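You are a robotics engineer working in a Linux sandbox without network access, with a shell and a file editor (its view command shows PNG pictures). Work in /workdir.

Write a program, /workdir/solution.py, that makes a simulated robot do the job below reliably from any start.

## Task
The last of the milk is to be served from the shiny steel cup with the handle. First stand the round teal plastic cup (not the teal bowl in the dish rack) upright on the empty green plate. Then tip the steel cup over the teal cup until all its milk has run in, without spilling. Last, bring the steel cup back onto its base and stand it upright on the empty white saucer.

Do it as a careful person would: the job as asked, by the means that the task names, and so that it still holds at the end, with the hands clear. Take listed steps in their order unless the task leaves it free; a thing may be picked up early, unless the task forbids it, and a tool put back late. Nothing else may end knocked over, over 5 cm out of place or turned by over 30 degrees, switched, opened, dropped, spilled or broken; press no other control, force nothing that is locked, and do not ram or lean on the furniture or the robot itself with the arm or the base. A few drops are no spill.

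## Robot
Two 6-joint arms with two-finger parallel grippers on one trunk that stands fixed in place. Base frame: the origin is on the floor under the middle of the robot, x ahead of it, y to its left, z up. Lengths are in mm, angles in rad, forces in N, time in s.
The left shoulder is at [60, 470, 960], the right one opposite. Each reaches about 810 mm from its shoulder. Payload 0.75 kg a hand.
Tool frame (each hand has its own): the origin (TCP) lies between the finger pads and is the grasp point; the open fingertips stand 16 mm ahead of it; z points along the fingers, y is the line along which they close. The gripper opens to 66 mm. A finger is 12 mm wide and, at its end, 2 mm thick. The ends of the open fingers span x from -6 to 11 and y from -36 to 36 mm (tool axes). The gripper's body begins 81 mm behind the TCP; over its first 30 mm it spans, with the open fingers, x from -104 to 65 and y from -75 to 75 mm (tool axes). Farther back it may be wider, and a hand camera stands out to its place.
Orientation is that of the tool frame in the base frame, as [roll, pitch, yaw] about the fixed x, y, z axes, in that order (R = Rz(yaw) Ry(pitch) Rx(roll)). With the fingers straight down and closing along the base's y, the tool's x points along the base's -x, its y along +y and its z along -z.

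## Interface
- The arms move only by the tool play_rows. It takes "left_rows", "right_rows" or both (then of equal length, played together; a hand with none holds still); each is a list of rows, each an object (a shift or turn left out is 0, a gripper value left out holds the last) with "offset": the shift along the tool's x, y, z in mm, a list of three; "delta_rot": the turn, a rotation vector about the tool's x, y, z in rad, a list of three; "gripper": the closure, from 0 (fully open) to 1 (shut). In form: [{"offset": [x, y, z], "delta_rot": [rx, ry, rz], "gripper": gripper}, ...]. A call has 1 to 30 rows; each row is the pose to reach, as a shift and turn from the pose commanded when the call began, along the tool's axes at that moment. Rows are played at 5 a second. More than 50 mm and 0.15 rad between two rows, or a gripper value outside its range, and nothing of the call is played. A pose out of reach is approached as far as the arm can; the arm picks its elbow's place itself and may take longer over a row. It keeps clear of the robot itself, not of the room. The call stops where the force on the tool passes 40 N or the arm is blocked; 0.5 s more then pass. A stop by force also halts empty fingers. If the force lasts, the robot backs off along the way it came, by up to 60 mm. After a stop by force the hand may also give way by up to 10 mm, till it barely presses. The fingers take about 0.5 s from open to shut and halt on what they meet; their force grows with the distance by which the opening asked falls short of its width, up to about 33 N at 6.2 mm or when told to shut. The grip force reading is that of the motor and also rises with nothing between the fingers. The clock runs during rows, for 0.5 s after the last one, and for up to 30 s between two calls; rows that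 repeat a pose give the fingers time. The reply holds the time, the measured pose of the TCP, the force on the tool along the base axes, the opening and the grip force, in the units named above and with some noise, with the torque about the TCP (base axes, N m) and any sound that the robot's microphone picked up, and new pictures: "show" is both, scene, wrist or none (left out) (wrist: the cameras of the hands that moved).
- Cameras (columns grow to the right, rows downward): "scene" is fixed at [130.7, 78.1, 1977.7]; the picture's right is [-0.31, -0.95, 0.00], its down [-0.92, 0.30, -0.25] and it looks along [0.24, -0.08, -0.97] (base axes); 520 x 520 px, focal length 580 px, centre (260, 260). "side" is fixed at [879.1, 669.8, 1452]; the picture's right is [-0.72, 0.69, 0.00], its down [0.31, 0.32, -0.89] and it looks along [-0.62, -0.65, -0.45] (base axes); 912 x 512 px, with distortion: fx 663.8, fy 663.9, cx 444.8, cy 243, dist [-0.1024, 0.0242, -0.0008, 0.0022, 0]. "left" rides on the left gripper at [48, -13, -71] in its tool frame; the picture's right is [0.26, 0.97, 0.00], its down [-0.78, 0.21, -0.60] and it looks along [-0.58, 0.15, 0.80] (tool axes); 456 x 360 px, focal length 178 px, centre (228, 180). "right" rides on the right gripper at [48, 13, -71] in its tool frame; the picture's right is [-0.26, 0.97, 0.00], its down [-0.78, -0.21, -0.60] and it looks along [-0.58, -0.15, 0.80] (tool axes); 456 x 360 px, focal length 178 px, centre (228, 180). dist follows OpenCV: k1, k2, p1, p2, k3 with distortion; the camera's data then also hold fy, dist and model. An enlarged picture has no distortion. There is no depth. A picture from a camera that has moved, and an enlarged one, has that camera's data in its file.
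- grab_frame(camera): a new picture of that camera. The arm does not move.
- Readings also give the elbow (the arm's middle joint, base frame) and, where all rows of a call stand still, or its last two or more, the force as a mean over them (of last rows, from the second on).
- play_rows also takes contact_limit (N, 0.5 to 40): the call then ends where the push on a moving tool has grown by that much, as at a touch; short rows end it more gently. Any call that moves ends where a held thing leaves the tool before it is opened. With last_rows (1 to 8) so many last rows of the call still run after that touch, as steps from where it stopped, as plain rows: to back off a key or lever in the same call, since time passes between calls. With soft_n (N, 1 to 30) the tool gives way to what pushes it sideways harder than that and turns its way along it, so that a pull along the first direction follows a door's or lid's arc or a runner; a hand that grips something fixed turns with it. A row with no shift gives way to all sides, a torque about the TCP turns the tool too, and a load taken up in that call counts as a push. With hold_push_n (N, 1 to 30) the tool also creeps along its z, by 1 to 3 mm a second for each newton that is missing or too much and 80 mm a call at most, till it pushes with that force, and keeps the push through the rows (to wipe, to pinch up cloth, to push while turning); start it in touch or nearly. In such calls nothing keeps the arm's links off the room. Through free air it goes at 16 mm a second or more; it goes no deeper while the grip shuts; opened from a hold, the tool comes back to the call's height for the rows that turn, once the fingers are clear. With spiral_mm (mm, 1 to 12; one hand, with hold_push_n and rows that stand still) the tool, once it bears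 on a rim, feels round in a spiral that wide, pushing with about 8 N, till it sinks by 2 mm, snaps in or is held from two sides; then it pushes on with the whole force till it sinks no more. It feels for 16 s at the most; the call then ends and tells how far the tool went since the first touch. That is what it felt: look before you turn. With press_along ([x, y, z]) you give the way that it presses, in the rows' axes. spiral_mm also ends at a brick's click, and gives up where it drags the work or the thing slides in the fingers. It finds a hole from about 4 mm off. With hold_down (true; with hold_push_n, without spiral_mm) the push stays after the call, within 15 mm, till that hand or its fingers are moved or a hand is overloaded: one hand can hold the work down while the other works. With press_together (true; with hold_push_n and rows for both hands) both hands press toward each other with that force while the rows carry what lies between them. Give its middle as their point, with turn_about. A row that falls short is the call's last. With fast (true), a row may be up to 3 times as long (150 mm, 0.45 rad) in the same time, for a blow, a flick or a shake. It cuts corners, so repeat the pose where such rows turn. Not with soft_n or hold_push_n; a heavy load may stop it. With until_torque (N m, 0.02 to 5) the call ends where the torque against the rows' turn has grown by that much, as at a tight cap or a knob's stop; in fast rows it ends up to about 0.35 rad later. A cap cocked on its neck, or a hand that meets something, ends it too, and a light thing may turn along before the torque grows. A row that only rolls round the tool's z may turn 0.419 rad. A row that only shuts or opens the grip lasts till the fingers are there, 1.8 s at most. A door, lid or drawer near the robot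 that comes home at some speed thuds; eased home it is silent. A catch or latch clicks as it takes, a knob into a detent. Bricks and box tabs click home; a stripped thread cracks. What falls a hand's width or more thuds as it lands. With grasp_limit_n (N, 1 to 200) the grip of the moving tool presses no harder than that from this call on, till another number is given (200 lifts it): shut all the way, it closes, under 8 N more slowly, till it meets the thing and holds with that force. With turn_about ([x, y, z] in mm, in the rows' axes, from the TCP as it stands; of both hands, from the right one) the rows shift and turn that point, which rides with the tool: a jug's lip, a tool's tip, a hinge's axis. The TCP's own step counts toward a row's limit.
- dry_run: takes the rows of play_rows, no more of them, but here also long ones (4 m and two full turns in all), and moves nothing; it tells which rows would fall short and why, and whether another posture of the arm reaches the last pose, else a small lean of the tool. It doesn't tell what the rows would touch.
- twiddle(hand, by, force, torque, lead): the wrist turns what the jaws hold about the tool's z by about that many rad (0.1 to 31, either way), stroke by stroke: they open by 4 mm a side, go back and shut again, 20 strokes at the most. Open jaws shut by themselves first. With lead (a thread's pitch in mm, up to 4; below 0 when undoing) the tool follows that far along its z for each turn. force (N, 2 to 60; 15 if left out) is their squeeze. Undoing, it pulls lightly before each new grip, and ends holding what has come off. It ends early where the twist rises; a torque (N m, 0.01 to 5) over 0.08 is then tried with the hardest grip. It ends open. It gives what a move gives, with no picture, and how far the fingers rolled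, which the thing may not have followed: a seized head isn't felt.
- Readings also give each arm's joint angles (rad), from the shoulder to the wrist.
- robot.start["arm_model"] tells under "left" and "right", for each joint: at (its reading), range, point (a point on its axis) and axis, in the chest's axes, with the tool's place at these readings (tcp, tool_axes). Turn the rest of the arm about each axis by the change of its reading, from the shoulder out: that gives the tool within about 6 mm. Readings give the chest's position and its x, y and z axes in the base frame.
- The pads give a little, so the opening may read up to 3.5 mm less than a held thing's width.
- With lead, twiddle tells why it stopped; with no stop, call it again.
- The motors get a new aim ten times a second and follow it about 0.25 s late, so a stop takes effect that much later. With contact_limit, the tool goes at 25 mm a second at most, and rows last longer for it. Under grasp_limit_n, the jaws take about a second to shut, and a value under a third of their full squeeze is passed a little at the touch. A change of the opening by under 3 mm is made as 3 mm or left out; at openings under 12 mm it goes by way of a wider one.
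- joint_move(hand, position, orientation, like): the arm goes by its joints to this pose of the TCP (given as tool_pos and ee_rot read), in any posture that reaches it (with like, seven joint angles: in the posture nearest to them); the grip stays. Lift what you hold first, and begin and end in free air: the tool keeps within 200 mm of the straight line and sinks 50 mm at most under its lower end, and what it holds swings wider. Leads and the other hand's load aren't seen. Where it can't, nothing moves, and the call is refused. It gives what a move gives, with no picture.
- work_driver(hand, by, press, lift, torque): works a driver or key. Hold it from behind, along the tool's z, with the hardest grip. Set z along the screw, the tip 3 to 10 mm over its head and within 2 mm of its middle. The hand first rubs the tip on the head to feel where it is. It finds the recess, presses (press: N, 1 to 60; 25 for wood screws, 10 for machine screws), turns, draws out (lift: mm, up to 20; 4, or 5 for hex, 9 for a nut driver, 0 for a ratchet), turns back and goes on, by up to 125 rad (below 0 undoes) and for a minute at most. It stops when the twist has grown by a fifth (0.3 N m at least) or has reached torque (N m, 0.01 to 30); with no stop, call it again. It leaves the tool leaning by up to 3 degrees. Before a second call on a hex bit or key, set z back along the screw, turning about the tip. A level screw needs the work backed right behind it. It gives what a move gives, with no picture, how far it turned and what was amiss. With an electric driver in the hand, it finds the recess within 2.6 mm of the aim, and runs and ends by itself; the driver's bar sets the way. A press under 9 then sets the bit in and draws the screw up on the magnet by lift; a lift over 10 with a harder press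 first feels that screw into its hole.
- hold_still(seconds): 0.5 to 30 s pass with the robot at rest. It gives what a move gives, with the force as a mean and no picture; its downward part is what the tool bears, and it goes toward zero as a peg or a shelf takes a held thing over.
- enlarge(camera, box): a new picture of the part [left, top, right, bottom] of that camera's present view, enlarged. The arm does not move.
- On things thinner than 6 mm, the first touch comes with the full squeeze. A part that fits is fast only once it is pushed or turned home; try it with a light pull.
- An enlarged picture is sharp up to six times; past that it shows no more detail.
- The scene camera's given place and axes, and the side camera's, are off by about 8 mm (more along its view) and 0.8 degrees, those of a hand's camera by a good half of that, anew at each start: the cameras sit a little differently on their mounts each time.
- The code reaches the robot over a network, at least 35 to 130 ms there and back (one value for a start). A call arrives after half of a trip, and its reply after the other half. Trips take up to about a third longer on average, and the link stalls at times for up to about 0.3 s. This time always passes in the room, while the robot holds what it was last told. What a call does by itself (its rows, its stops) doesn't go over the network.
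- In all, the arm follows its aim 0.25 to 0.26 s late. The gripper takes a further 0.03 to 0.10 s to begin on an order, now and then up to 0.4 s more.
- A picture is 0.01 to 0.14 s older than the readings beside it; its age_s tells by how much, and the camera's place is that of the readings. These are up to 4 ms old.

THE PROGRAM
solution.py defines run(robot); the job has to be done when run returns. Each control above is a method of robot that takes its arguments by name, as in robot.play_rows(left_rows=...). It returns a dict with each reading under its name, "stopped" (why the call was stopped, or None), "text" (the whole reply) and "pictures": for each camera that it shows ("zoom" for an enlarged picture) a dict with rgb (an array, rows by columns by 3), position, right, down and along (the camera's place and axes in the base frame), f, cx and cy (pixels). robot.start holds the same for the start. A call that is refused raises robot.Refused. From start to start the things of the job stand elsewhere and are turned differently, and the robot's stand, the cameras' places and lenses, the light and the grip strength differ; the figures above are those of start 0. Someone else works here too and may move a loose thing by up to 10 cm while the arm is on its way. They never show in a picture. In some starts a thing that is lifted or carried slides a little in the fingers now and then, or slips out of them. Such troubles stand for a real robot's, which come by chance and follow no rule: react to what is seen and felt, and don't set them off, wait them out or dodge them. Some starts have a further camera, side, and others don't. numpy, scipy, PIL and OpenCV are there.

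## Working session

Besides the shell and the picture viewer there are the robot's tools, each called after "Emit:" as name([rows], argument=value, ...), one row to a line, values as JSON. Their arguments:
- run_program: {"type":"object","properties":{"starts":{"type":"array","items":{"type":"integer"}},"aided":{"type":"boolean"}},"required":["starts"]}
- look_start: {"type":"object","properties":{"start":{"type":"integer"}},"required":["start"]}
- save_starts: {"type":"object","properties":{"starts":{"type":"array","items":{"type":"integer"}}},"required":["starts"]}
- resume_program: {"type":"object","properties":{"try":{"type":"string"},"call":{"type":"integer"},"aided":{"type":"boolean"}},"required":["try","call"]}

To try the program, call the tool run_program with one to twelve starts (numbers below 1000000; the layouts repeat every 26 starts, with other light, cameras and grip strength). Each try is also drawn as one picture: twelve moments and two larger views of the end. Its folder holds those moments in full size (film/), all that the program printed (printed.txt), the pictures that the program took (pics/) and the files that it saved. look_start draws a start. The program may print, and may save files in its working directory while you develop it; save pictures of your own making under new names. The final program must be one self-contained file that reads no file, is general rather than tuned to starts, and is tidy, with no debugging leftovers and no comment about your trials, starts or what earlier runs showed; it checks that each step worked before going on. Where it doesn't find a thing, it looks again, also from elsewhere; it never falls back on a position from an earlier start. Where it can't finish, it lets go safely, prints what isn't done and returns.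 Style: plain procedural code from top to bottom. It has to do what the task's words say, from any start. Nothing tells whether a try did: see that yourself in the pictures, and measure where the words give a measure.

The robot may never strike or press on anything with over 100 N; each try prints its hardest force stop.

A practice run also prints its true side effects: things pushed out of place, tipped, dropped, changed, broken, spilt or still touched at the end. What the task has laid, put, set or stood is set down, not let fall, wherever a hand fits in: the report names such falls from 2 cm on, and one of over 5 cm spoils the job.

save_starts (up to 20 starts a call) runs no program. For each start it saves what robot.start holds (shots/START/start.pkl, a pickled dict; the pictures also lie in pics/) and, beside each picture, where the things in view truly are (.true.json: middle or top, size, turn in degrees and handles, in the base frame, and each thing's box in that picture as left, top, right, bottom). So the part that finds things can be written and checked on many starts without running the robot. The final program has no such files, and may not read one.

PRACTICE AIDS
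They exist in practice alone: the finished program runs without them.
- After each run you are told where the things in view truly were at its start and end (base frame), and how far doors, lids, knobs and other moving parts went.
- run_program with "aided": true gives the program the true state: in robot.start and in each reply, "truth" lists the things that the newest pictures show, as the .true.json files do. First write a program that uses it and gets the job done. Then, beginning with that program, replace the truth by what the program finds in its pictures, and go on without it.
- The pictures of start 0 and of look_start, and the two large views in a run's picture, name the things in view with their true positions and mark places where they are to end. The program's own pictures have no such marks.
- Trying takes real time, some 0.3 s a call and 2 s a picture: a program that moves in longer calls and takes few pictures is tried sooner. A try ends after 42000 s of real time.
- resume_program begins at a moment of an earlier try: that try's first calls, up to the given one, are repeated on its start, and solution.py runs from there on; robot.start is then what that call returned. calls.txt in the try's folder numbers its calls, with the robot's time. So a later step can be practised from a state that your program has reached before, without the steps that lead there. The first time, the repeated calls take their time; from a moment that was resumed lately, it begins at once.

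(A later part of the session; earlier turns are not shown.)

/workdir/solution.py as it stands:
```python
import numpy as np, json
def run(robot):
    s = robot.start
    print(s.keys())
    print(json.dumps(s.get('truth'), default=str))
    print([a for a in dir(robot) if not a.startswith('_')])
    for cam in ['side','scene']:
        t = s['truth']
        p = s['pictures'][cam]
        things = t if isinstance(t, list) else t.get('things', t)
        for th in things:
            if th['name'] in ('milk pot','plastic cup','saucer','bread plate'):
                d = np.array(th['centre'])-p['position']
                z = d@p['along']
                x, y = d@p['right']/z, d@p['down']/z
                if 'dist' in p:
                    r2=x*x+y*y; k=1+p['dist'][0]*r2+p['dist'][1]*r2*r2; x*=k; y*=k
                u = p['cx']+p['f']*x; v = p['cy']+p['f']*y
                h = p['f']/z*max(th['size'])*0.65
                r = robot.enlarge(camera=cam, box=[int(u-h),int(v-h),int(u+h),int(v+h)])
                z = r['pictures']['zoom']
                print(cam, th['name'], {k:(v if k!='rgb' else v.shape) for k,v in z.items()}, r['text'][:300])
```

```bash
cd /workdir; ls runs runs/003_start7 runs/003_start7/pics; head -c 3000 runs/003_start7/printed.txt; cat runs/003_start7/calls.txt
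```

```text
runs:
003_start7

runs/003_start7:
calls.txt
film
film.png
pics
printed.txt
solution.py

runs/003_start7/pics:
000_left.json
000_left.png
000_right.json
000_right.png
000_scene.json
000_scene.png
000_side.json
000_side.png
001_zoom.json
001_zoom.png
002_zoom.json
002_zoom.png
003_zoom.json
003_zoom.png
004_zoom.json
004_zoom.png
005_zoom.json
005_zoom.png
006_zoom.json
006_zoom.png
007_zoom.json
007_zoom.png
008_zoom.json
008_zoom.png
dict_keys(['stopped', 'text', 'clock', 'left_tool_pos', 'left_ee_rot', 'left_ft_force', 'left_moment', 'left_opening', 'left_grasp_force', 'left_joint angles', 'left_elbow', 'right_tool_pos', 'right_ee_rot', 'right_ft_force', 'right_moment', 'right_opening', 'right_grasp_force', 'right_joint angles', 'right_elbow', 'chest position', 'chest axes', 'truth', 'pictures', 'arm_model'])
[{"name": "plastic cup", "centre": [652.0, -313.0, 925.0], "size": [100.0, 95.0, 51.0], "yaw": -113.0, "tilt": 0, "foot_top_z": [900.0, 951.0]}, {"name": "bread plate", "centre": [364.0, -283.0, 911.0], "size": [180.0, 180.0, 23.0], "yaw": 165.0, "tilt": 0, "foot_top_z": [900.0, 923.0]}, {"name": "milk pot", "centre": [600.0, -149.0, 942.0], "size": [120.0, 84.0, 85.0], "yaw": -127.0, "tilt": 0, "foot_top_z": [900.0, 985.0]}, {"name": "saucer", "centre": [349.0, 81.0, 911.0], "size": [140.0, 140.0, 23.0], "yaw": 39.0, "tilt": 0, "foot_top_z": [900.0, 923.0]}, {"name": "pestle", "centre": [620.0, 480.0, 970.0], "size": [46.0, 46.0, 140.0], "yaw": -90.0, "tilt": 0, "foot_top_z": [900.0, 1040.0]}, {"name": "dried chilli", "centre": [560.0, 630.0, 906.0], "size": [60.0, 20.0, 13.0], "yaw": -90.0, "tilt": 1, "foot_top_z": [899.0, 913.0]}, {"name": "dried chilli", "centre": [595.0, 629.0, 904.0], "size": [60.0, 20.0, 13.0], "yaw": -80.0, "tilt": 11, "foot_top_z":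 [892.0, 915.0]}]
['Refused', 'start']
side plastic cup {'position': array([1417.5, -482.6, 1287.3]), 'right': array([0.2562, 0.9666, 0.    ]), 'down': array([ 0.2165, -0.0574, -0.9746]), 'along': array([-0.9421,  0.2497, -0.224 ]), 'f': 3250.8, 'cx': 584.4, 'cy': -427.0, 'age_s': 0.051, 'rgb': (514, 912, 3)} 4.90 times; it has an f, cx and cy of its own
side bread plate {'position': array([1417.5, -482.6, 1287.3]), 'right': array([0.2562, 0.9666, 0.    ]), 'down': array([ 0.2165, -0.0574, -0.9746]), 'along': array([-0.9421,  0.2497, -0.224 ]), 'f': 2447.6, 'cx': 626.7, 'cy': -18.5, 'age_s': 0.027, 'rgb': (514, 912, 3)} 3.69 times; it has an f, cx and cy of its own
side milk pot {'position': array([1417.5, -482.6, 1287.3]), 'right': array([0.2562, 0.9666, 0.    ]), 'down': array([ 0.2165, -0.0574, -0.9746]), 'along': array([-0.9421,  0.2497, -0.224 ]), 'f': 3033.4, 'cx': 89.1, 'cy': -201.3, 'age_s': 0.027, 'rgb': (514, 912, 3)} 4.57 times; it has an f, cx and cy of its own
side saucer {'position': array([1417.5, -482.6, 1287.3]), 'right': array([0.2562, 0.9666, 0.    ]), 'down': array([ 0.2165, -0.0574, -0.9746]), 'along': array([-0.9421,  0.2497, -0.224 ]), 'f': 3441.0, 'cx': -301.9, 'cy': -31.1, 'age_s': 0.05, 'rgb': (514, 912, 3)} 5.18 times; it has an f, cx and cy of its own
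scene plastic cup {'position': array([ 225.4, -438.4, 2114.9]), 'right': array([ 0.8971, -0.4419,  0.    ]), 'down': array([-0.4181, -0.8487, -0.3239]), 'along': array([ 0.1431,  0.2905, -0.9461]), 'f': 4873.8, 'cx': -1040.0, 'cy': -136.2, 'age_s': 0.042, 'rgb': (520, 520, 3)} 8.25 times; it has an f, cx and cy of its own
scene bread plate {'p1 0.1 s enlarge
2 0.2 s enlarge
3 0.3 s enlarge
4 0.4 s enlarge
5 0.5 s enlarge
6 0.6 s enlarge
7 0.7 s enlarge
8 0.8 s enlarge
```

```bash
cd /workdir; python3 -c "
import cv2,numpy as np
L=[cv2.imread(f'runs/003_start7/pics/00{i}_zoom.png') for i in range(1,9)]
cv2.imwrite('view/a.png',np.vstack([np.hstack([L[0],L[2]]),np.hstack([L[1],L[3]]),cv2.resize(np.hstack(L[4:]),(1824,456))]))
"
```

```text
(no output)
```

View /workdir/view/a.png

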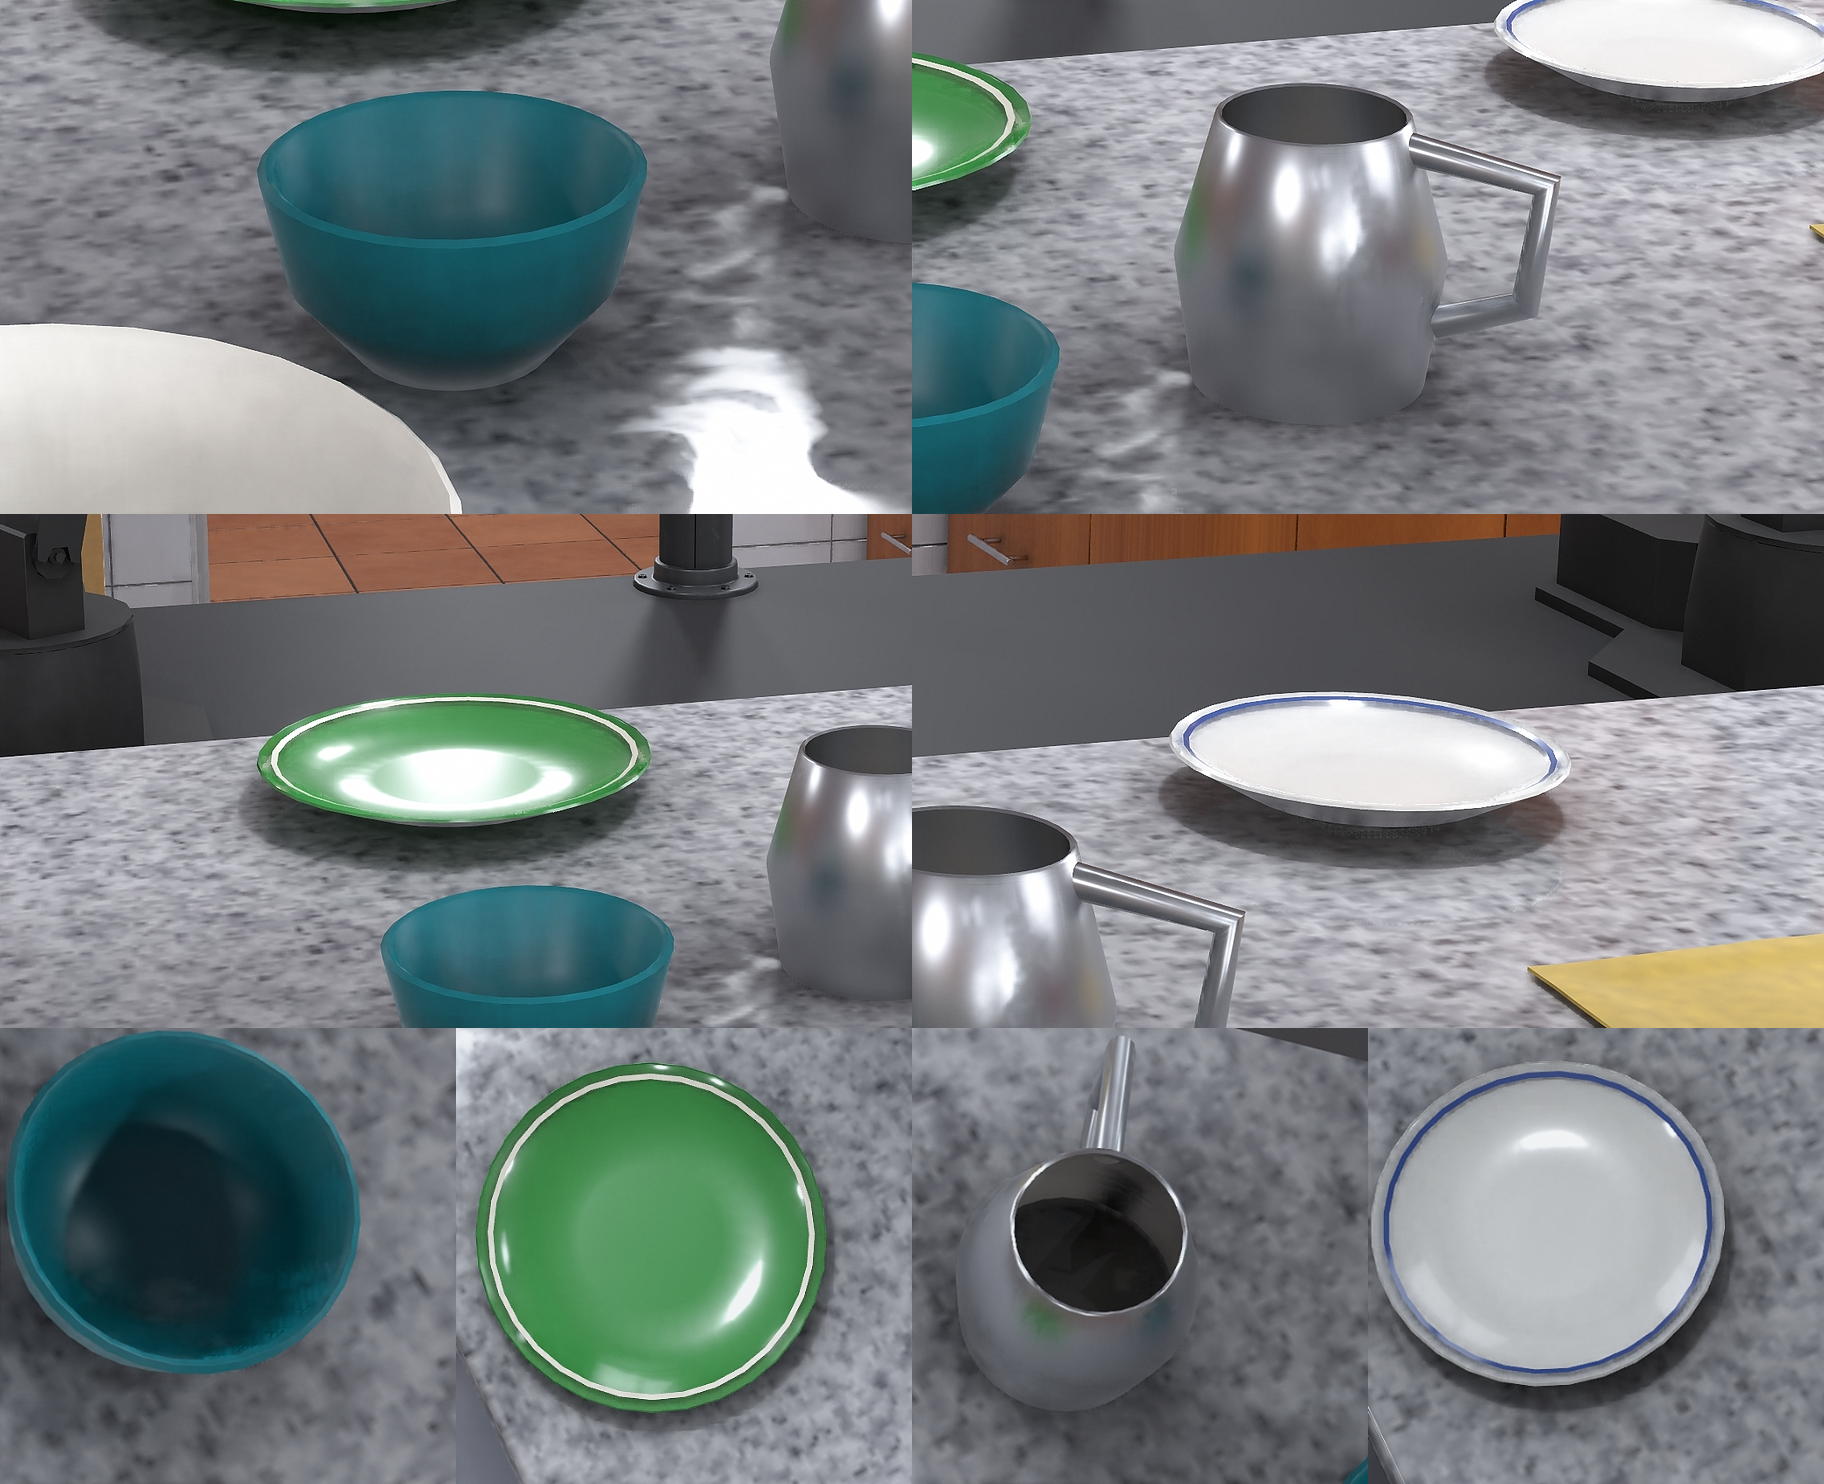

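```bash
cd /workdir; cat > dev/reach.py <<'E'
import json,pickle,numpy as np
for i in range(26):
    t=json.load(open(f'shots/{i}/pics/000_scene.true.json'))
    d={th['name']:th for th in t['things']}
    p=d['milk pot']; a=np.radians(p['yaw']+180); h=np.array([np.cos(a),np.sin(a)])
    c=np.array(p['centre'][:2])-18*h
    o=f'{i:2d} pot {c.round()} h {np.degrees(np.arctan2(h[1],h[0])):5.0f}'
    for nm,sh in (('L',np.array([60,470])),('R',np.array([60,-470]))):
        v=sh-c; D=np.linalg.norm(v); phi=np.degrees(np.arctan2(v[0]*h[1]-v[1]*h[0],v@h))
        dist=lambda n:np.linalg.norm(np.array(d[n]['centre'][:2])-sh)
        o+=f" | {nm} D {D:4.0f} phi {phi:5.0f} cup {dist('plastic cup'):4.0f} plate {dist('bread plate'):4.0f} sau {dist('saucer'):4.0f}"
    o+=f" | cup-pot {np.linalg.norm(c-d['plastic cup']['centre'][:2]):.0f}"
    print(o)
E
python3 dev/reach.py
python3 -c "
import cv2,numpy as np
a=cv2.imread('runs/003_start7/pics/003_zoom.png')[50:450,230:680]
cv2.imwrite('view/a.png',cv2.resize(a,None,fx=2,fy=2,interpolation=cv2.INTER_CUBIC))"
```

```text
 0 pot [550. 131.] h    21 | L D  596 phi  -124 cup  866 plate  578 sau  379 | R D  775 phi   150 cup  491 plate  522 sau  824 | cup-pot 404
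 1 pot [566.  72.] h   -13 | L D  644 phi  -155 cup  757 plate  643 sau  369 | R D  742 phi   120 cup  664 plate  490 sau  815 | cup-pot 144
 2 pot [566.  80.] h   -27 | L D  639 phi  -169 cup  798 plate  731 sau  417 | R D  747 phi   106 cup  663 plate  487 sau  685 | cup-pot 191
 3 pot [ 615. -173.] h   119 | L D  849 phi   -12 cup  998 plate  845 sau  538 | R D  629 phi   -89 cup  621 plate  328 sau  636 | cup-pot 159
 4 pot [585. -29.] h  -158 | L D  724 phi    66 cup  930 plate  816 sau  477 | R D  685 phi   -18 cup  584 plate  370 sau  718 | cup-pot 250
 5 pot [651. 115.] h   -89 | L D  689 phi   122 cup  898 plate  566 sau  434 | R D  831 phi    46 cup  579 plate  594 sau  842 | cup-pot 369
 6 pot [519. 174.] h    89 | L D  546 phi   -58 cup  738 plate  570 sau  381 | R D  791 phi  -146 cup  716 plate  533 sau  713 | cup-pot 213
 7 pot [ 589. -163.] h    53 | L D  825 phi   -77 cup  982 plate  812 sau  485 | R D  612 phi  -157 cup  612 plate  357 sau  622 | cup-pot 162
 8 pot [ 613. -132.] h    36 | L D  817 phi   -97 cup 1004 plate  819 sau  510 | R D  649 phi  -175 cup  640 plate  353 sau  663 | cup-pot 199
 9 pot [ 615. -203.] h   165 | L D  872 phi    35 cup 1046 plate  786 sau  500 | R D  616 phi   -41 cup  621 plate  351 sau  585 | cup-pot 184
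10 pot [469.  23.] h   150 | L D  606 phi    18 cup  905 plate  727 sau  368 | R D  640 phi   -80 cup  602 plate  405 sau  728 | cup-pot 305
11 pot [625.  29.] h  -124 | L D  717 phi    94 cup  906 plate  614 sau  399 | R D  754 phi    15 cup  542 plate  490 sau  725 | cup-pot 314
12 pot [496. 109.] h   -18 | L D  566 phi  -158 cup  812 plate  625 sau  410 | R D  724 phi   109 cup  632 plate  487 sau  661 | cup-pot 267
13 pot [658. 184.] h   -15 | L D  663 phi  -169 cup  754 plate  570 sau  433 | R D  886 phi   117 cup  502 plate  606 sau  790 | cup-pot 403
14 pot [539.  66.] h    67 | L D  626 phi   -73 cup  761 plate  561 sau  317 | R D  719 phi  -161 cup  588 plate  544 sau  842 | cup-pot 190
15 pot [551. 118.] h   177 | L D  604 phi    33 cup  786 plate  601 sau  351 | R D  766 phi   -53 cup  675 plate  498 sau  754 | cup-pot 214
16 pot [ 606. -136.] h   -13 | L D  816 phi  -145 cup 1032 plate  857 sau  500 | R D  640 phi   136 cup  576 plate  335 sau  593 | cup-pot 255
17 pot [610. -15.] h   174 | L D  733 phi    35 cup  855 plate  738 sau  395 | R D  714 phi   -46 cup  625 plate  387 sau  694 | cup-pot 166
18 pot [621. 142.] h  -139 | L D  650 phi    71 cup  885 plate  621 sau  355 | R D  830 phi    -7 cup  587 plate  508 sau  824 | cup-pot 377
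19 pot [570.  44.] h   -27 | L D  664 phi  -167 cup  917 plate  759 sau  431 | R D  724 phi   108 cup  617 plate  372 sau  729 | cup-pot 296
20 pot [546.  45.] h    65 | L D  646 phi   -74 cup  828 plate  723 sau  443 | R D  708 phi  -162 cup  582 plate  397 sau  647 | cup-pot 231
21 pot [545. -63.] h    37 | L D  720 phi   -95 cup  861 plate  800 sau  383 | R D  633 phi   177 cup  566 plate  343 sau  718 | cup-pot 163
22 pot [586. 109.] h    53 | L D  638 phi   -93 cup  833 plate  689 sau  430 | R D  782 phi  -175 cup  676 plate  527 sau  659 | cup-pot 241
23 pot [605.  43.] h   179 | L D  693 phi    37 cup  889 plate  691 sau  391 | R D  748 phi   -44 cup  597 plate  477 sau  746 | cup-pot 274
24 pot [568. 184.] h    19 | L D  583 phi  -132 cup  729 plate  615 sau  353 | R D  828 phi   147 cup  699 plate  530 sau  741 | cup-pot 209
25 pot [531.  45.] h   -30 | L D  635 phi  -168 cup  886 plate  786 sau  402 | R D  698 phi   102 cup  654 plate  380 sau  746 | cup-pot 264
```

```bash
cd /workdir; cat > dev/kin.py <<'E'
import numpy as np, cv2, pickle
from scipy.spatial.transform import Rotation

UP = np.array([0.0, 0.0, 1.0])
SHOULDER = {"left": np.array([60.0, 470.0, 960.0]), "right": np.array([60.0, -470.0, 960.0])}
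UPPER, FORE, HAND, BEND = 305.94, 300.0, 200.0, 0.1974
TOOL = np.array([[0, 0, 1.0], [0, 1, 0], [-1, 0, 0]])
def rot(v): return Rotation.from_rotvec(v).as_matrix()
def rotvec(R): return Rotation.from_matrix(R).as_rotvec()
def rx(a): c,s=np.cos(a),np.sin(a); return np.array([[1,0,0],[0,c,-s],[0,s,c]])
def ry(a): c,s=np.cos(a),np.sin(a); return np.array([[c,0,s],[0,1,0],[-s,0,c]])
def rz(a): c,s=np.cos(a),np.sin(a); return np.array([[c,-s,0],[s,c,0],[0,0,1]])
def unit(v): return np.asarray(v,float)/np.linalg.norm(v)
def fk(hand,q):
    B=rz(q[0]); a=q[1]+q[2]-np.pi/2
    w=SHOULDER[hand]+B@(UPPER*np.array([np.sin(q[1]+BEND),0,np.cos(q[1]+BEND)])+FORE*np.array([np.cos(a),0,-np.sin(a)]))
    R=B@ry(a)@rx(q[3])@ry(q[4])@rx(q[5])@TOOL
    return w+HAND*R[:,2],R
def ik(hand,p,R):
    w=p-HAND*R[:,2]-SHOULDER[hand]
    d=np.linalg.norm(w)
    if d>UPPER+FORE-1: return None
    q0=np.arctan2(w[1],w[0]); el=np.arctan2(w[2],np.hypot(w[0],w[1]))
    q1=np.pi/2-el-np.arccos((UPPER**2+d*d-FORE**2)/(2*UPPER*d))-BEND
    a=np.arccos((FORE**2+d*d-UPPER**2)/(2*FORE*d))-el
    M=(rz(q0)@ry(a)).T@R@TOOL.T
    return np.array([q0,q1,a+np.pi/2-q1,np.arctan2(M[1,0],-M[2,0]),np.arccos(np.clip(M[0,0],-1,1)),np.arctan2(M[0,1],M[0,2])])
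def joints(r,hand):
    q=np.array(r[hand+'_joint angles'])[[0,1,3,4,5,6]]
    return q*np.array([-1,1,1,-1,1,-1]) if hand=='left' else q
def pose(r,hand): return np.array(r[hand+'_tool_pos']),Rotation.from_euler('xyz',r[hand+'_ee_rot']).as_matrix()
def aim(az,e,roll=0): return rz(az)@ry(e)@rx(roll)@TOOL
E
cat > dev/mot.py <<'E'
S={}
def init(robot):
    S['robot']=robot; S['r']=robot.start; S['cmd']={h:pose(robot.start,h) for h in ('left','right')}; S['log']=[]
def follow(hand,poses,step=30,turn=0.1,grip=None,**kw):
    robot=S['robot']; pts=[]; p0,R0=S['cmd'][hand]
    for p1,R1 in poses:
        v=rotvec(R0.T@R1); n=max(1,int(np.ceil(max(np.linalg.norm(p1-p0)/step,np.linalg.norm(v)/turn))))
        pts+=[(p0+(p1-p0)*k/n,R0@rot(v*k/n)) for k in range(1,n+1)]; p0,R0=p1,R1
    while pts:
        part,pts=pts[:25],pts[25:]; p0,R0=S['cmd'][hand]
        rows=[{'offset':(R0.T@(p-p0)).tolist(),'delta_rot':rotvec(R0.T@R).tolist()} for p,R in part]
        if grip is not None:
            for r in rows: r['gripper']=grip
        r=S['r']=robot.play_rows(**{hand+'_rows':rows},**kw)
        S['cmd'][hand]=part[-1]
        if r['stopped']:
            print('STOP',r['text']); S['cmd'][hand]=pose(r,hand); break
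    return r
def jgo(hand,p,R,**kw):
    q0=ik(hand,*S['cmd'][hand]); q1=ik(hand,p,R)
    return follow(hand,[fk(hand,q0+(q1-q0)*t) for t in np.linspace(0,1,13)[1:]],step=45,turn=0.14,**kw)
def report(hand,tag=''):
    p,R=pose(S['r'],hand); pc,Rc=S['cmd'][hand]; r=S['r']
    print(tag,'t',r['clock'],'p',p.round(1),'err',(p-pc).round(1),np.degrees(rotvec(R@Rc.T)).round(1),'q',joints(r,hand).round(2),'dq',np.degrees(joints(r,hand)-ik(hand,pc,Rc)).round(1),'F',r[hand+'_ft_force'],'open',r[hand+'_opening'],r[hand+'_grasp_force'])
def settle(hand,p,R,n=2,**kw):
    for i in range(n):
        pm,Rm=pose(S['r'],hand); pc,Rc=S['cmd'][hand]
        follow(hand,[(pc+p-pm,R@Rm.T@Rc)],**kw)
        pm,Rm=pose(S['r'],hand); print('   settle',(pm-p).round(1),np.degrees(rotvec(Rm@R.T)).round(1))
def truth(name,r=None):
    for t in (r or S['robot'].start)['truth']:
        if t['name']==name: return t
def potof(t):
    a=np.radians(t['yaw']+180); h=np.array([np.cos(a),np.sin(a),0]); c=np.array(t['centre'])-18*h; c[2]=t['foot_top_z'][0]
    return c,h,a
def proj(p,X):
    d=np.atleast_2d(X)-p['position']; z=d@p['along']; x,y=d@p['right']/z,d@p['down']/z
    if 'dist' in p:
        r2=x*x+y*y; k=1+p['dist'][0]*r2+p['dist'][1]*r2*r2; x=x*k; y=y*k
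    return np.stack([p['cx']+p['f']*x,p['cy']+p['f']*y],-1),z
def keep(tag,r,cam):
    S['log'].append(dict(tag=tag,cam=cam,pic=list(r['pictures'].values())[0],read={k:v for k,v in S['r'].items() if k not in('pictures','truth','arm_model')},truth=r.get('truth')))
    pickle.dump(S['log'],open('log.pkl','wb'))
def grab(cam,tag=''):
    r=S['robot'].grab_frame(camera=cam); keep(tag,r,cam); return r['pictures'][cam]
def zoom(cam,box,tag=''):
    r=S['robot'].enlarge(camera=cam,box=[int(b) for b in box]); keep(tag,r,cam); return r['pictures']['zoom']
def peek(cam,X,size,tag=''):
    p=S['robot'].start['pictures'][cam]; (uv,),(z,)=proj(p,X); h=p['f']/z*size
    H,W=p['rgb'].shape[:2]
    return zoom(cam,[max(0,uv[0]-h),max(0,uv[1]-h),min(W,uv[0]+h),min(H,uv[1]+h)],tag)
E
cat > dev/e1.py <<'E'
def run(robot):
    init(robot); hand='left'
    c,h,a=potof(truth('milk pot'))
    R=aim(a+np.pi,np.radians(50)); g=c+62*h+35*UP
    print(ik(hand,g,R), ik(hand,*pose(robot.start,hand)), joints(robot.start,hand))
    pre=g-90*R[:,2]+60*UP
    r=jgo(hand,pre,R); print(r['text']); report(hand,'pre'); settle(hand,pre,R)
    grab(hand,'pre'); z=zoom(hand,[114,0,342,180],'prez'); print({k:(v if k!='rgb' else v.shape) for k,v in z.items()})
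    for d in (80,40,0):
        p=g-d*R[:,2]; pm,_=pose(S['r'],hand); pc,Rc=S['cmd'][hand]
        follow(hand,[(pc+p-pm,Rc)],step=12); report(hand,d); settle(hand,p,R,1)
        grab(hand,f'd{d}')
    peek('side',g+20*UP,150)
    r=follow(hand,[S['cmd'][hand]]*5,grip=1); report(hand,'shut'); grab(hand,'shut'); peek('side',g+20*UP,150)
    pc,Rc=S['cmd'][hand]
    follow(hand,[(pc+80*UP,Rc)],step=10); report(hand,'lift'); grab(hand,'lift'); peek('side',g+90*UP,150)
    print(robot.grab_frame(camera='side')['truth'])
    r=follow(hand,[(pc-20*UP,Rc)],step=5,contact_limit=4); report(hand,'down')
    r=follow(hand,[S['cmd'][hand]]*5,grip=0); report(hand,'open')
    pc,Rc=S['cmd'][hand]
    follow(hand,[(pc-80*R[:,2],Rc)],step=15); report(hand,'back')
E
cat dev/kin.py dev/mot.py dev/e1.py > solution.py; python3 -c "
exec(open('dev/kin.py').read())
for i in (0,3,6,7):
    s=pickle.load(open(f'shots/{i}/start.pkl','rb'))
    for h in ('left','right'):
        p,R=pose(s,h); p2,R2=fk(h,joints(s,h)); print((p-p2).round(1),rotvec(R@R2.T).round(3),(ik(h,p,R)-joints(s,h)).round(3))
"
```

```text
[-0.5  0.1  0.2] [ 0. -0.  0.] [ 0.    -0.002  0.001  0.     0.     0.   ]
[-0.2  0.2  0.3] [ 0.    -0.002 -0.001] [ 0.    -0.002  0.     0.    -0.001  0.002]
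[-0.2  0.1 -0.2] [0.    0.001 0.002] [ 0.    -0.001  0.001  0.    -0.    -0.002]
[ 0.  -0.3 -0.3] [-0.001  0.    -0.001] [-0.    -0.001  0.002 -0.    -0.001  0.   ]
[-0.6 -0.2  0.4] [-0.    -0.001  0.001] [-0.002 -0.001 -0.001  0.     0.001 -0.002]
[-0.4  0.1  0.1] [ 0.    -0.002 -0.001] [ 0.    -0.003  0.002  0.    -0.002  0.001]
[ 0.1 -0.3  0.4] [-0.    -0.002 -0.001] [-0.001 -0.    -0.001 -0.    -0.001 -0.   ]
[-0.1  0.8  0.4] [ 0.001 -0.001 -0.001] [-0.    -0.001  0.     0.002  0.002  0.001]
```

Emit:
run_program(starts=[10], aided=true)

```text
start 10: the program ran to its end; ended at 21 s after 25 calls; force stops 0; side effects: none; picture: runs/004_start10/film.png
truly, at the start (base frame, mm): plastic cup middle [618.0, -243.0, 925.0], turned -159.0 degrees; bread plate middle [356.0, -194.0, 911.0], turned -153.0 degrees; milk pot middle [453.0, 32.0, 942.0], turned -30.0 degrees; saucer middle [320.0, 210.0, 911.0], turned 97.0 degrees; pestle middle [620.0, 580.0, 970.0], turned -90.0 degrees; strawberry middle [625.0, 413.0, 917.0], turned -91.0 degrees; fruit dish middle [640.0, 410.0, 921.0], turned -90.0 degrees
truly, at the end (base frame, mm): plastic cup middle [618.0, -243.0, 925.0], turned -159.0 degrees; bread plate middle [356.0, -194.0, 911.0], turned -153.0 degrees; milk pot middle [415.0, 31.0, 942.0], turned 8.0 degrees; saucer middle [320.0, 210.0, 911.0], turned 97.0 degrees; wiping cloth middle [564.0, 250.0, 901.0], its own corners [[516.0, 351.0, 901.0], [514.0, 152.0, 901.0], [519.0, 150.0, 903.0], [517.0, 349.0, 904.0]], 53% lying open; milk jug middle [657.0, 240.0, 960.0], turned 0.0 degrees; strawberry middle [625.0, 413.0, 917.0], turned -91.0 degrees
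-35.0, 'tilt': 40, 'foot_top_z': [893.0, 1041.0]}, {'name': 'saucer', 'centre': [320.0, 210.0, 911.0], 'size': [140.0, 140.0, 23.0], 'yaw': 97.0, 'tilt': 0, 'foot_top_z': [900.0, 923.0]}, {'name': 'wiping cloth', 'centre': [564.0, 250.0, 901.0], 'corners': [[613.0, 149.0, 901.0], [616.0, 350.0, 901.0], [516.0, 351.0, 901.0], [514.0, 152.0, 901.0]], 'top_z': 908.0, 'own_corners': [[516.0, 351.0, 901.0], [514.0, 152.0, 901.0], [519.0, 150.0, 903.0], [517.0, 349.0, 904.0]], 'lies_open': 0.53}, {'name': 'milk jug', 'centre': [657.0, 240.0, 960.0], 'size': [137.0, 86.0, 120.0], 'yaw': 0.0, 'tilt': 0, 'foot_top_z': [900.0, 1020.0]}, {'name': 'strawberry', 'centre': [625.0, 413.0, 917.0], 'size': [38.0, 30.0, 26.0], 'yaw': -91.0, 'tilt': 15, 'foot_top_z': [898.0, 935.0]}, {'name': 'fruit dish', 'centre': [640.0, 410.0, 921.0], 'size': [120.0, 114.0, 41.0], 'yaw': -90.0, 'tilt': 0, 'foot_top_z': [900.0, 941.0]}, {'name': 'strawberry', 'centre': [657.0, 410.0, 920.0], 'size': [40.0, 32.0, 27.0], 'yaw': -90.0, 'tilt': 0, 'foot_top_z': [906.0, 933.0]}]
STOP clock: 17.3
left_tool_pos: [417.8, 52.8, 988.2]
left_ee_rot: [3.121, 0.654, 2.62]
left_ft_force: [2.0, -3.9, 2.3]
left_moment: [0.01, 0.13, 0.09]
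left_opening: 9.4
left_grasp_force: 32.0
left_joint angles: [0.963, 0.314, 0.0, 1.527, -0.421, 0.747, 0.677]
left_elbow: [145.0, 347.0, 1227.0]
right_tool_pos: [260.7, -126.7, 1194.6]
right_ee_rot: [-3.128, -0.005, -3.14]
right_ft_force: [7.1, 10.6, 12.4]
right_moment: [-0.24, 0.17, 0.05]
right_opening: 66.0
right_grasp_force: 0.1
right_joint angles: [1.042, 0.33, 0.0, 0.639, -0.002, 2.189, 1.04]
right_elbow: [136.9, -336.9, 1225.0]
left joints allow a turn about the tool's z of: [3.665, -2.269]
chest position: [-0.1, -0.1, 959.8]
chest axes: [[1.0, 0.0, 0.0], [0.0, 1.0, 0.0], [0.0, 0.0, 1.0]]
stopped in row 2 (left hand): the force on the tool changed by as much as was asked; the commanded pose now lies on the row's line, as far along as the tool got
down t 17.3 p [417.8  52.8 988.2] err [0. 0. 0.] [0. 0. 0.] q [-0.96  0.31  1.53  0.42  0.75 -0.68] dq [ 0.   0.1 -0.1 -0.1 -0.1  0.1] F [2.0, -3.9, 2.3] open 9.4 32.0
open t 19.2 p [416.5  52.8 987.8] err [-1.3  0.  -0.4] [ 0.2  0.  -0.2] q [-0.96  0.31  1.53  0.42  0.75 -0.68] dq [-0.1  0.1 -0.1 -0.   0.1  0.1] F [2.3, -4.0, 2.5] open 66.0 0.1
back t 21.0 p [ 378.1   77.2 1042.3] err [ 4.8 -1.3 -7.2] [0.6 0.  0.2] q [-1.01  0.14  1.58  0.41  0.88 -0.67] dq [ 0.4  1.3 -0.4  0.2 -0.4  0.2] F [8.9, -12.9, 0.2] open 66.0 0.1
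```

```bash
cd /workdir; ls runs/004_start10; grep -v "^left_\|^right_\|^chest" runs/004_start10/printed.txt | cut -c1-420 | head -30; cat > dev/sheet.py <<'E'
import sys,pickle,cv2,numpy as np,glob
def sheet(ims,out,w=456,h=360,cols=4,labels=None):
    T=[]
    for i,im in enumerate(ims):
        s=min(w/im.shape[1],h/im.shape[0]); r=cv2.resize(im,None,fx=s,fy=s,interpolation=cv2.INTER_AREA if s<1 else cv2.INTER_CUBIC)[:h,:w]
        t=np.zeros((h,w,3),np.uint8); t[:r.shape[0],:r.shape[1]]=r
        if labels: cv2.putText(t,str(labels[i]),(4,16),0,0.55,(0,0,255),2)
        T.append(t)
    while len(T)%cols: T.append(np.zeros((h,w,3),np.uint8))
    cv2.imwrite(out,np.vstack([np.hstack(T[i:i+cols]) for i in range(0,len(T),cols)]))
if __name__=='__main__':
    L=pickle.load(open(glob.glob(f'runs/{sys.argv[1]}_*/log.pkl')[0],'rb'))
    cols=int(sys.argv[2]) if len(sys.argv)>2 else 4
    idx=eval(sys.argv[3]) if len(sys.argv)>3 else range(len(L))
    w=int(sys.argv[4]) if len(sys.argv)>4 else 456
    sheet([L[i]['pic']['rgb'][:,:,::-1] for i in idx],'view/a.png',w=w,h=int(w*360/456),cols=cols,labels=[f"{i} {L[i]['cam']} {L[i]['tag']}" for i in idx])
E
python3 dev/sheet.py 004
```

```text
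calls.txt
film
film.png
log.pkl
pics
printed.txt
solution.py
[-0.9651335   0.34909999  1.68164472  0.57008143  0.53396499 -0.85164855] [-5.09520693e-04 -2.90091092e-01  1.41614294e+00  1.79420580e-03
  2.02253523e+00  3.86628791e-03] [-0.000e+00 -2.880e-01  1.415e+00  2.000e-03  2.023e+00  3.000e-03]
clock: 3.4
left joints allow a turn about the tool's z of: [3.665, -2.269]
pre t 3.4 p [ 364.8   83.8 1067. ] err [0.  0.9 3.1] [ 0.2 -0.2  0.1] q [-1.03  0.06  1.63  0.43  0.87 -0.69] dq [-0.  -0.  -0.5  0.2  0.6  0.2] F [1.9, -1.6, 7.9] open 66.0 0.0
   settle [ 0.3 -0.5 -0.4] [ 0.2 -0.2  0.1]
   settle [-0.2 -0.  -2.3] [ 0.3 -0.1  0.1]
{'position': array([ 287.1,  113.8, 1085.1]), 'right': array([ 0.3138,  0.9361, -0.1592]), 'down': array([0.285 , 0.0671, 0.9562]), 'along': array([ 0.9057, -0.3454, -0.2457]), 'f': 355.1, 'cx': 228.0, 'cy': 360.0, 'age_s': 0.038, 'rgb': (360, 456, 3)}
80 t 6.7 p [369.8  78.5 997.5] err [-0.4 -0.9  1.5] [ 0.3 -0.2  0.1] q [-1.02  0.14  1.77  0.51  0.67 -0.81] dq [-0.2  0.2 -0.6  0.3  0.7 -0.1] F [1.0, -2.5, 6.2] open 66.0 0.1
   settle [ 0.4 -0.2 -0.2] [ 0.   0.1 -0.1]
40 t 8.9 p [391.1  70.  960.7] err [-1.5  2.  -3.6] [ 0.9  0.2 -0. ] q [-0.99  0.24  1.75  0.54  0.59 -0.83] dq [-0.1  0.3 -0.   0.1  0.7  0.2] F [-8.4, 11.1, 0.9] open 66.0 0.0
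   settle [ 0.5  1.2 -1.9] [ 0.2  0.1 -0.1]
0 t 11.0 p [414.   53.9 937.2] err [-2.   3.2 -3.4] [ 1.1  0.3 -0.3] q [-0.97  0.35  1.68  0.56  0.54 -0.84] dq [-0.1  0.1  0.3 -0.2  0.6  0.7] F [-8.1, 11.9, 0.8] open 66.0 0.1
   settle [ 1.1 -0.3  0.2] [-0.  -0.2  0.3]
shut t 13.9 p [417.7  54.4 934.6] err [ 0.8  3.6 -3.8] [0.9 0.3 0.3] q [-0.96  0.36  1.67  0.57  0.53 -0.86] dq [ 0.3  0.3  0.  -0.1  0.5  0.3] F [-8.2, 12.7, -1.1] open 9.4 32.1
lift t 16.1 p [417.8  53.1 987.1] err [  0.9   2.3 -31.3] [3.2 2.  0.3] q [-0.96  0.32  1.53  0.42  0.74 -0.67] dq [0.1 3.  0.3 0.2 0.6 0.1] F [1.6, -0.8, -11.7] open 9.6 32.0
[{'name': 'plastic cup', 'centre': [618.0, -243.0, 925.0], 'size': [100.0, 95.0, 51.0], 'yaw': -159.0, 'tilt': 0, 'foot_top_z': [900.0, 951.0]}, {'name': 'bread plate', 'centre': [356.0, -194.0, 911.0], 'size': [180.0, 180.0, 23.0], 'yaw': -153.0, 'tilt': 0, 'foot_top_z': [900.0, 923.0]}, {'name': 'milk pot', 'centre': [447.0, 21.0, 967.0], 'size': [120.0, 84.0, 85.0], 'yaw': -35.0, 'tilt': 40, 'foot_top_z': [893.0, 
STOP clock: 17.3
left joints allow a turn about the tool's z of: [3.665, -2.269]
stopped in row 2 (left hand): the force on the tool changed by as much as was asked; the commanded pose now lies on the row's line, as far along as the tool got
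down t 17.3 p [417.8  52.8 988.2] err [0. 0. 0.] [0. 0. 0.] q [-0.96  0.31  1.53  0.42  0.75 -0.68] dq [ 0.   0.1 -0.1 -0.1 -0.1  0.1] F [2.0, -3.9, 2.3] open 9.4 32.0
open t 19.2 p [416.5  52.8 987.8] err [-1.3  0.  -0.4] [ 0.2  0.  -0.2] q [-0.96  0.31  1.53  0.42  0.75 -0.68] dq [-0.1  0.1 -0.1 -0.   0.1  0.1] F [2.3, -4.0, 2.5] open 66.0 0.1
back t 21.0 p [ 378.1   77.2 1042.3] err [ 4.8 -1.3 -7.2] [0.6 0.  0.2] q [-1.01  0.14  1.58  0.41  0.88 -0.67] dq [ 0.4  1.3 -0.4  0.2 -0.4  0.2] F [8.9, -12.9, 0.2] open 66.0 0.1
```

View /workdir/view/a.png

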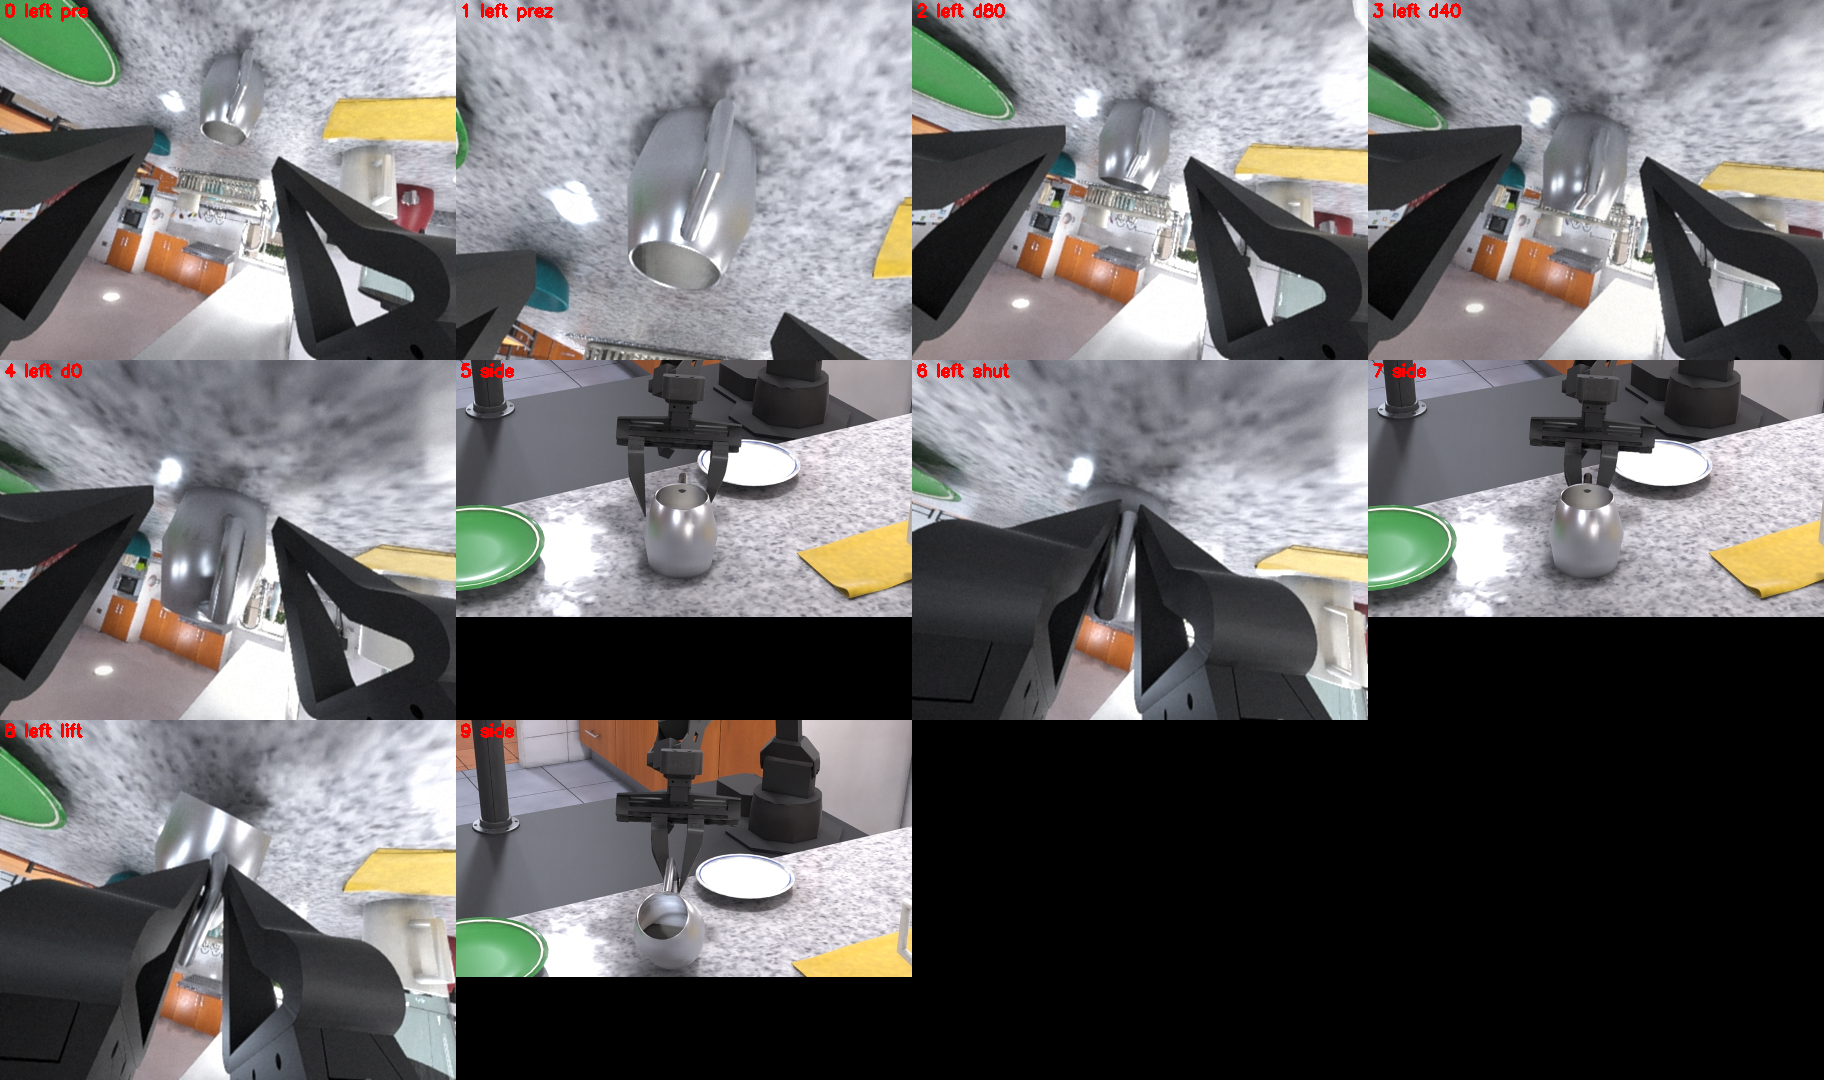

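```bash
cd /workdir; cat > dev/e2.py <<'E'
def run(robot):
    init(robot); hand='right'
    cam=robot.start['pictures']['side']['position']
    P=np.array([560,-330,1200.0])
    v=unit(cam-P); az=np.arctan2(v[1],v[0]); el=np.arcsin(v[2])
    R0=aim(az,np.pi/2-el)
    jgo(hand,P,R0); settle(hand,P,R0,1); report(hand)
    peek('side',P-40*R0[:,2],70,'x open')
    follow(hand,[S['cmd'][hand]]*4,grip=0.85); report(hand)
    peek('side',P-40*R0[:,2],70,'x 0.85')
    R1=R0@rz(np.pi/2)
    follow(hand,[(P,R1)],grip=0); settle(hand,P,R1,1); report(hand)
    peek('side',P-50*R0[:,2],90,'y open')
    R1=R0@rz(np.pi/4)
    follow(hand,[(P,R1)],grip=0); settle(hand,P,R1,1); report(hand)
    peek('side',P-30*R0[:,2],55,'45')
    P=np.array([470,-400,1050.0]); R=aim(0.1,np.radians(90))
    jgo(hand,P,R)
    for g in (0,0.5,0.8,1):
        follow(hand,[S['cmd'][hand]]*4,grip=g); report(hand)
        grab(hand,g); zoom(hand,[114,90,342,270],g)
E
cat dev/kin.py dev/mot.py dev/e2.py > solution.py
```

```text
(no output)
```

Emit:
run_program(starts=[10], aided=true)

```text
start 10: the program crashed; ended at 0 s after 0 calls; force stops 0; side effects: none; picture: runs/005_start10/film.png
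truly, at the start (base frame, mm): plastic cup middle [618.0, -243.0, 925.0], turned -159.0 degrees; bread plate middle [356.0, -194.0, 911.0], turned -153.0 degrees; milk pot middle [453.0, 32.0, 942.0], turned -30.0 degrees; saucer middle [320.0, 210.0, 911.0], turned 97.0 degrees; pestle middle [620.0, 580.0, 970.0], turned -90.0 degrees; strawberry middle [625.0, 413.0, 917.0], turned -91.0 degrees; fruit dish middle [640.0, 410.0, 921.0], turned -90.0 degrees
truly, at the end (base frame, mm): plastic cup middle [618.0, -243.0, 925.0], turned -159.0 degrees; bread plate middle [356.0, -194.0, 911.0], turned -153.0 degrees; milk pot middle [453.0, 32.0, 942.0], turned -30.0 degrees; saucer middle [320.0, 210.0, 911.0], turned 97.0 degrees; pestle middle [620.0, 580.0, 970.0], turned -90.0 degrees; strawberry middle [625.0, 413.0, 917.0], turned -91.0 degrees; fruit dish middle [640.0, 410.0, 921.0], turned -90.0 degrees
Traceback (most recent call last):
  File "solution.py", line 90, in run
    jgo(hand,P,R0); settle(hand,P,R0,1); report(hand)
    ~~~^^^^^^^^^^^
  File "solution.py", line 53, in jgo
    return follow(hand,[fk(hand,q0+(q1-q0)*t) for t in np.linspace(0,1,13)[1:]],step=45,turn=0.14,**kw)
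                                    ~~^~~
TypeError: unsupported operand type(s) for -: 'NoneType' and 'float'
```

```bash
cd /workdir; ls runs; python3 dev/sheet.py 005 2 "[0,1,2,3]" 800; cp view/a.png view/b.png;  python3 dev/sheet.py 005 3 "[4,6,10,5,7,11]" 560; cut -c1-250 runs/005*/printed.txt
```

```text
003_start7
004_start10
005_start10
Traceback (most recent call last):
  File "solution.py", line 90, in run
    jgo(hand,P,R0); settle(hand,P,R0,1); report(hand)
    ~~~^^^^^^^^^^^
  File "solution.py", line 53, in jgo
    return follow(hand,[fk(hand,q0+(q1-q0)*t) for t in np.linspace(0,1,13)[1:]],step=45,turn=0.14,**kw)
                                    ~~^~~
TypeError: unsupported operand type(s) for -: 'NoneType' and 'float'Traceback (most recent call last):
  File "/workdir/dev/sheet.py", line 12, in <module>
    L=pickle.load(open(glob.glob(f'runs/{sys.argv[1]}_*/log.pkl')[0],'rb'))
                       ~~~~~~~~~~~~~~~~~~~~~~~~~~~~~~~~~~~~~~~~~~^^^
IndexError: list index out of range
Traceback (most recent call last):
  File "/workdir/dev/sheet.py", line 12, in <module>
    L=pickle.load(open(glob.glob(f'runs/{sys.argv[1]}_*/log.pkl')[0],'rb'))
                       ~~~~~~~~~~~~~~~~~~~~~~~~~~~~~~~~~~~~~~~~~~^^^
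IndexError: list index out of range
```

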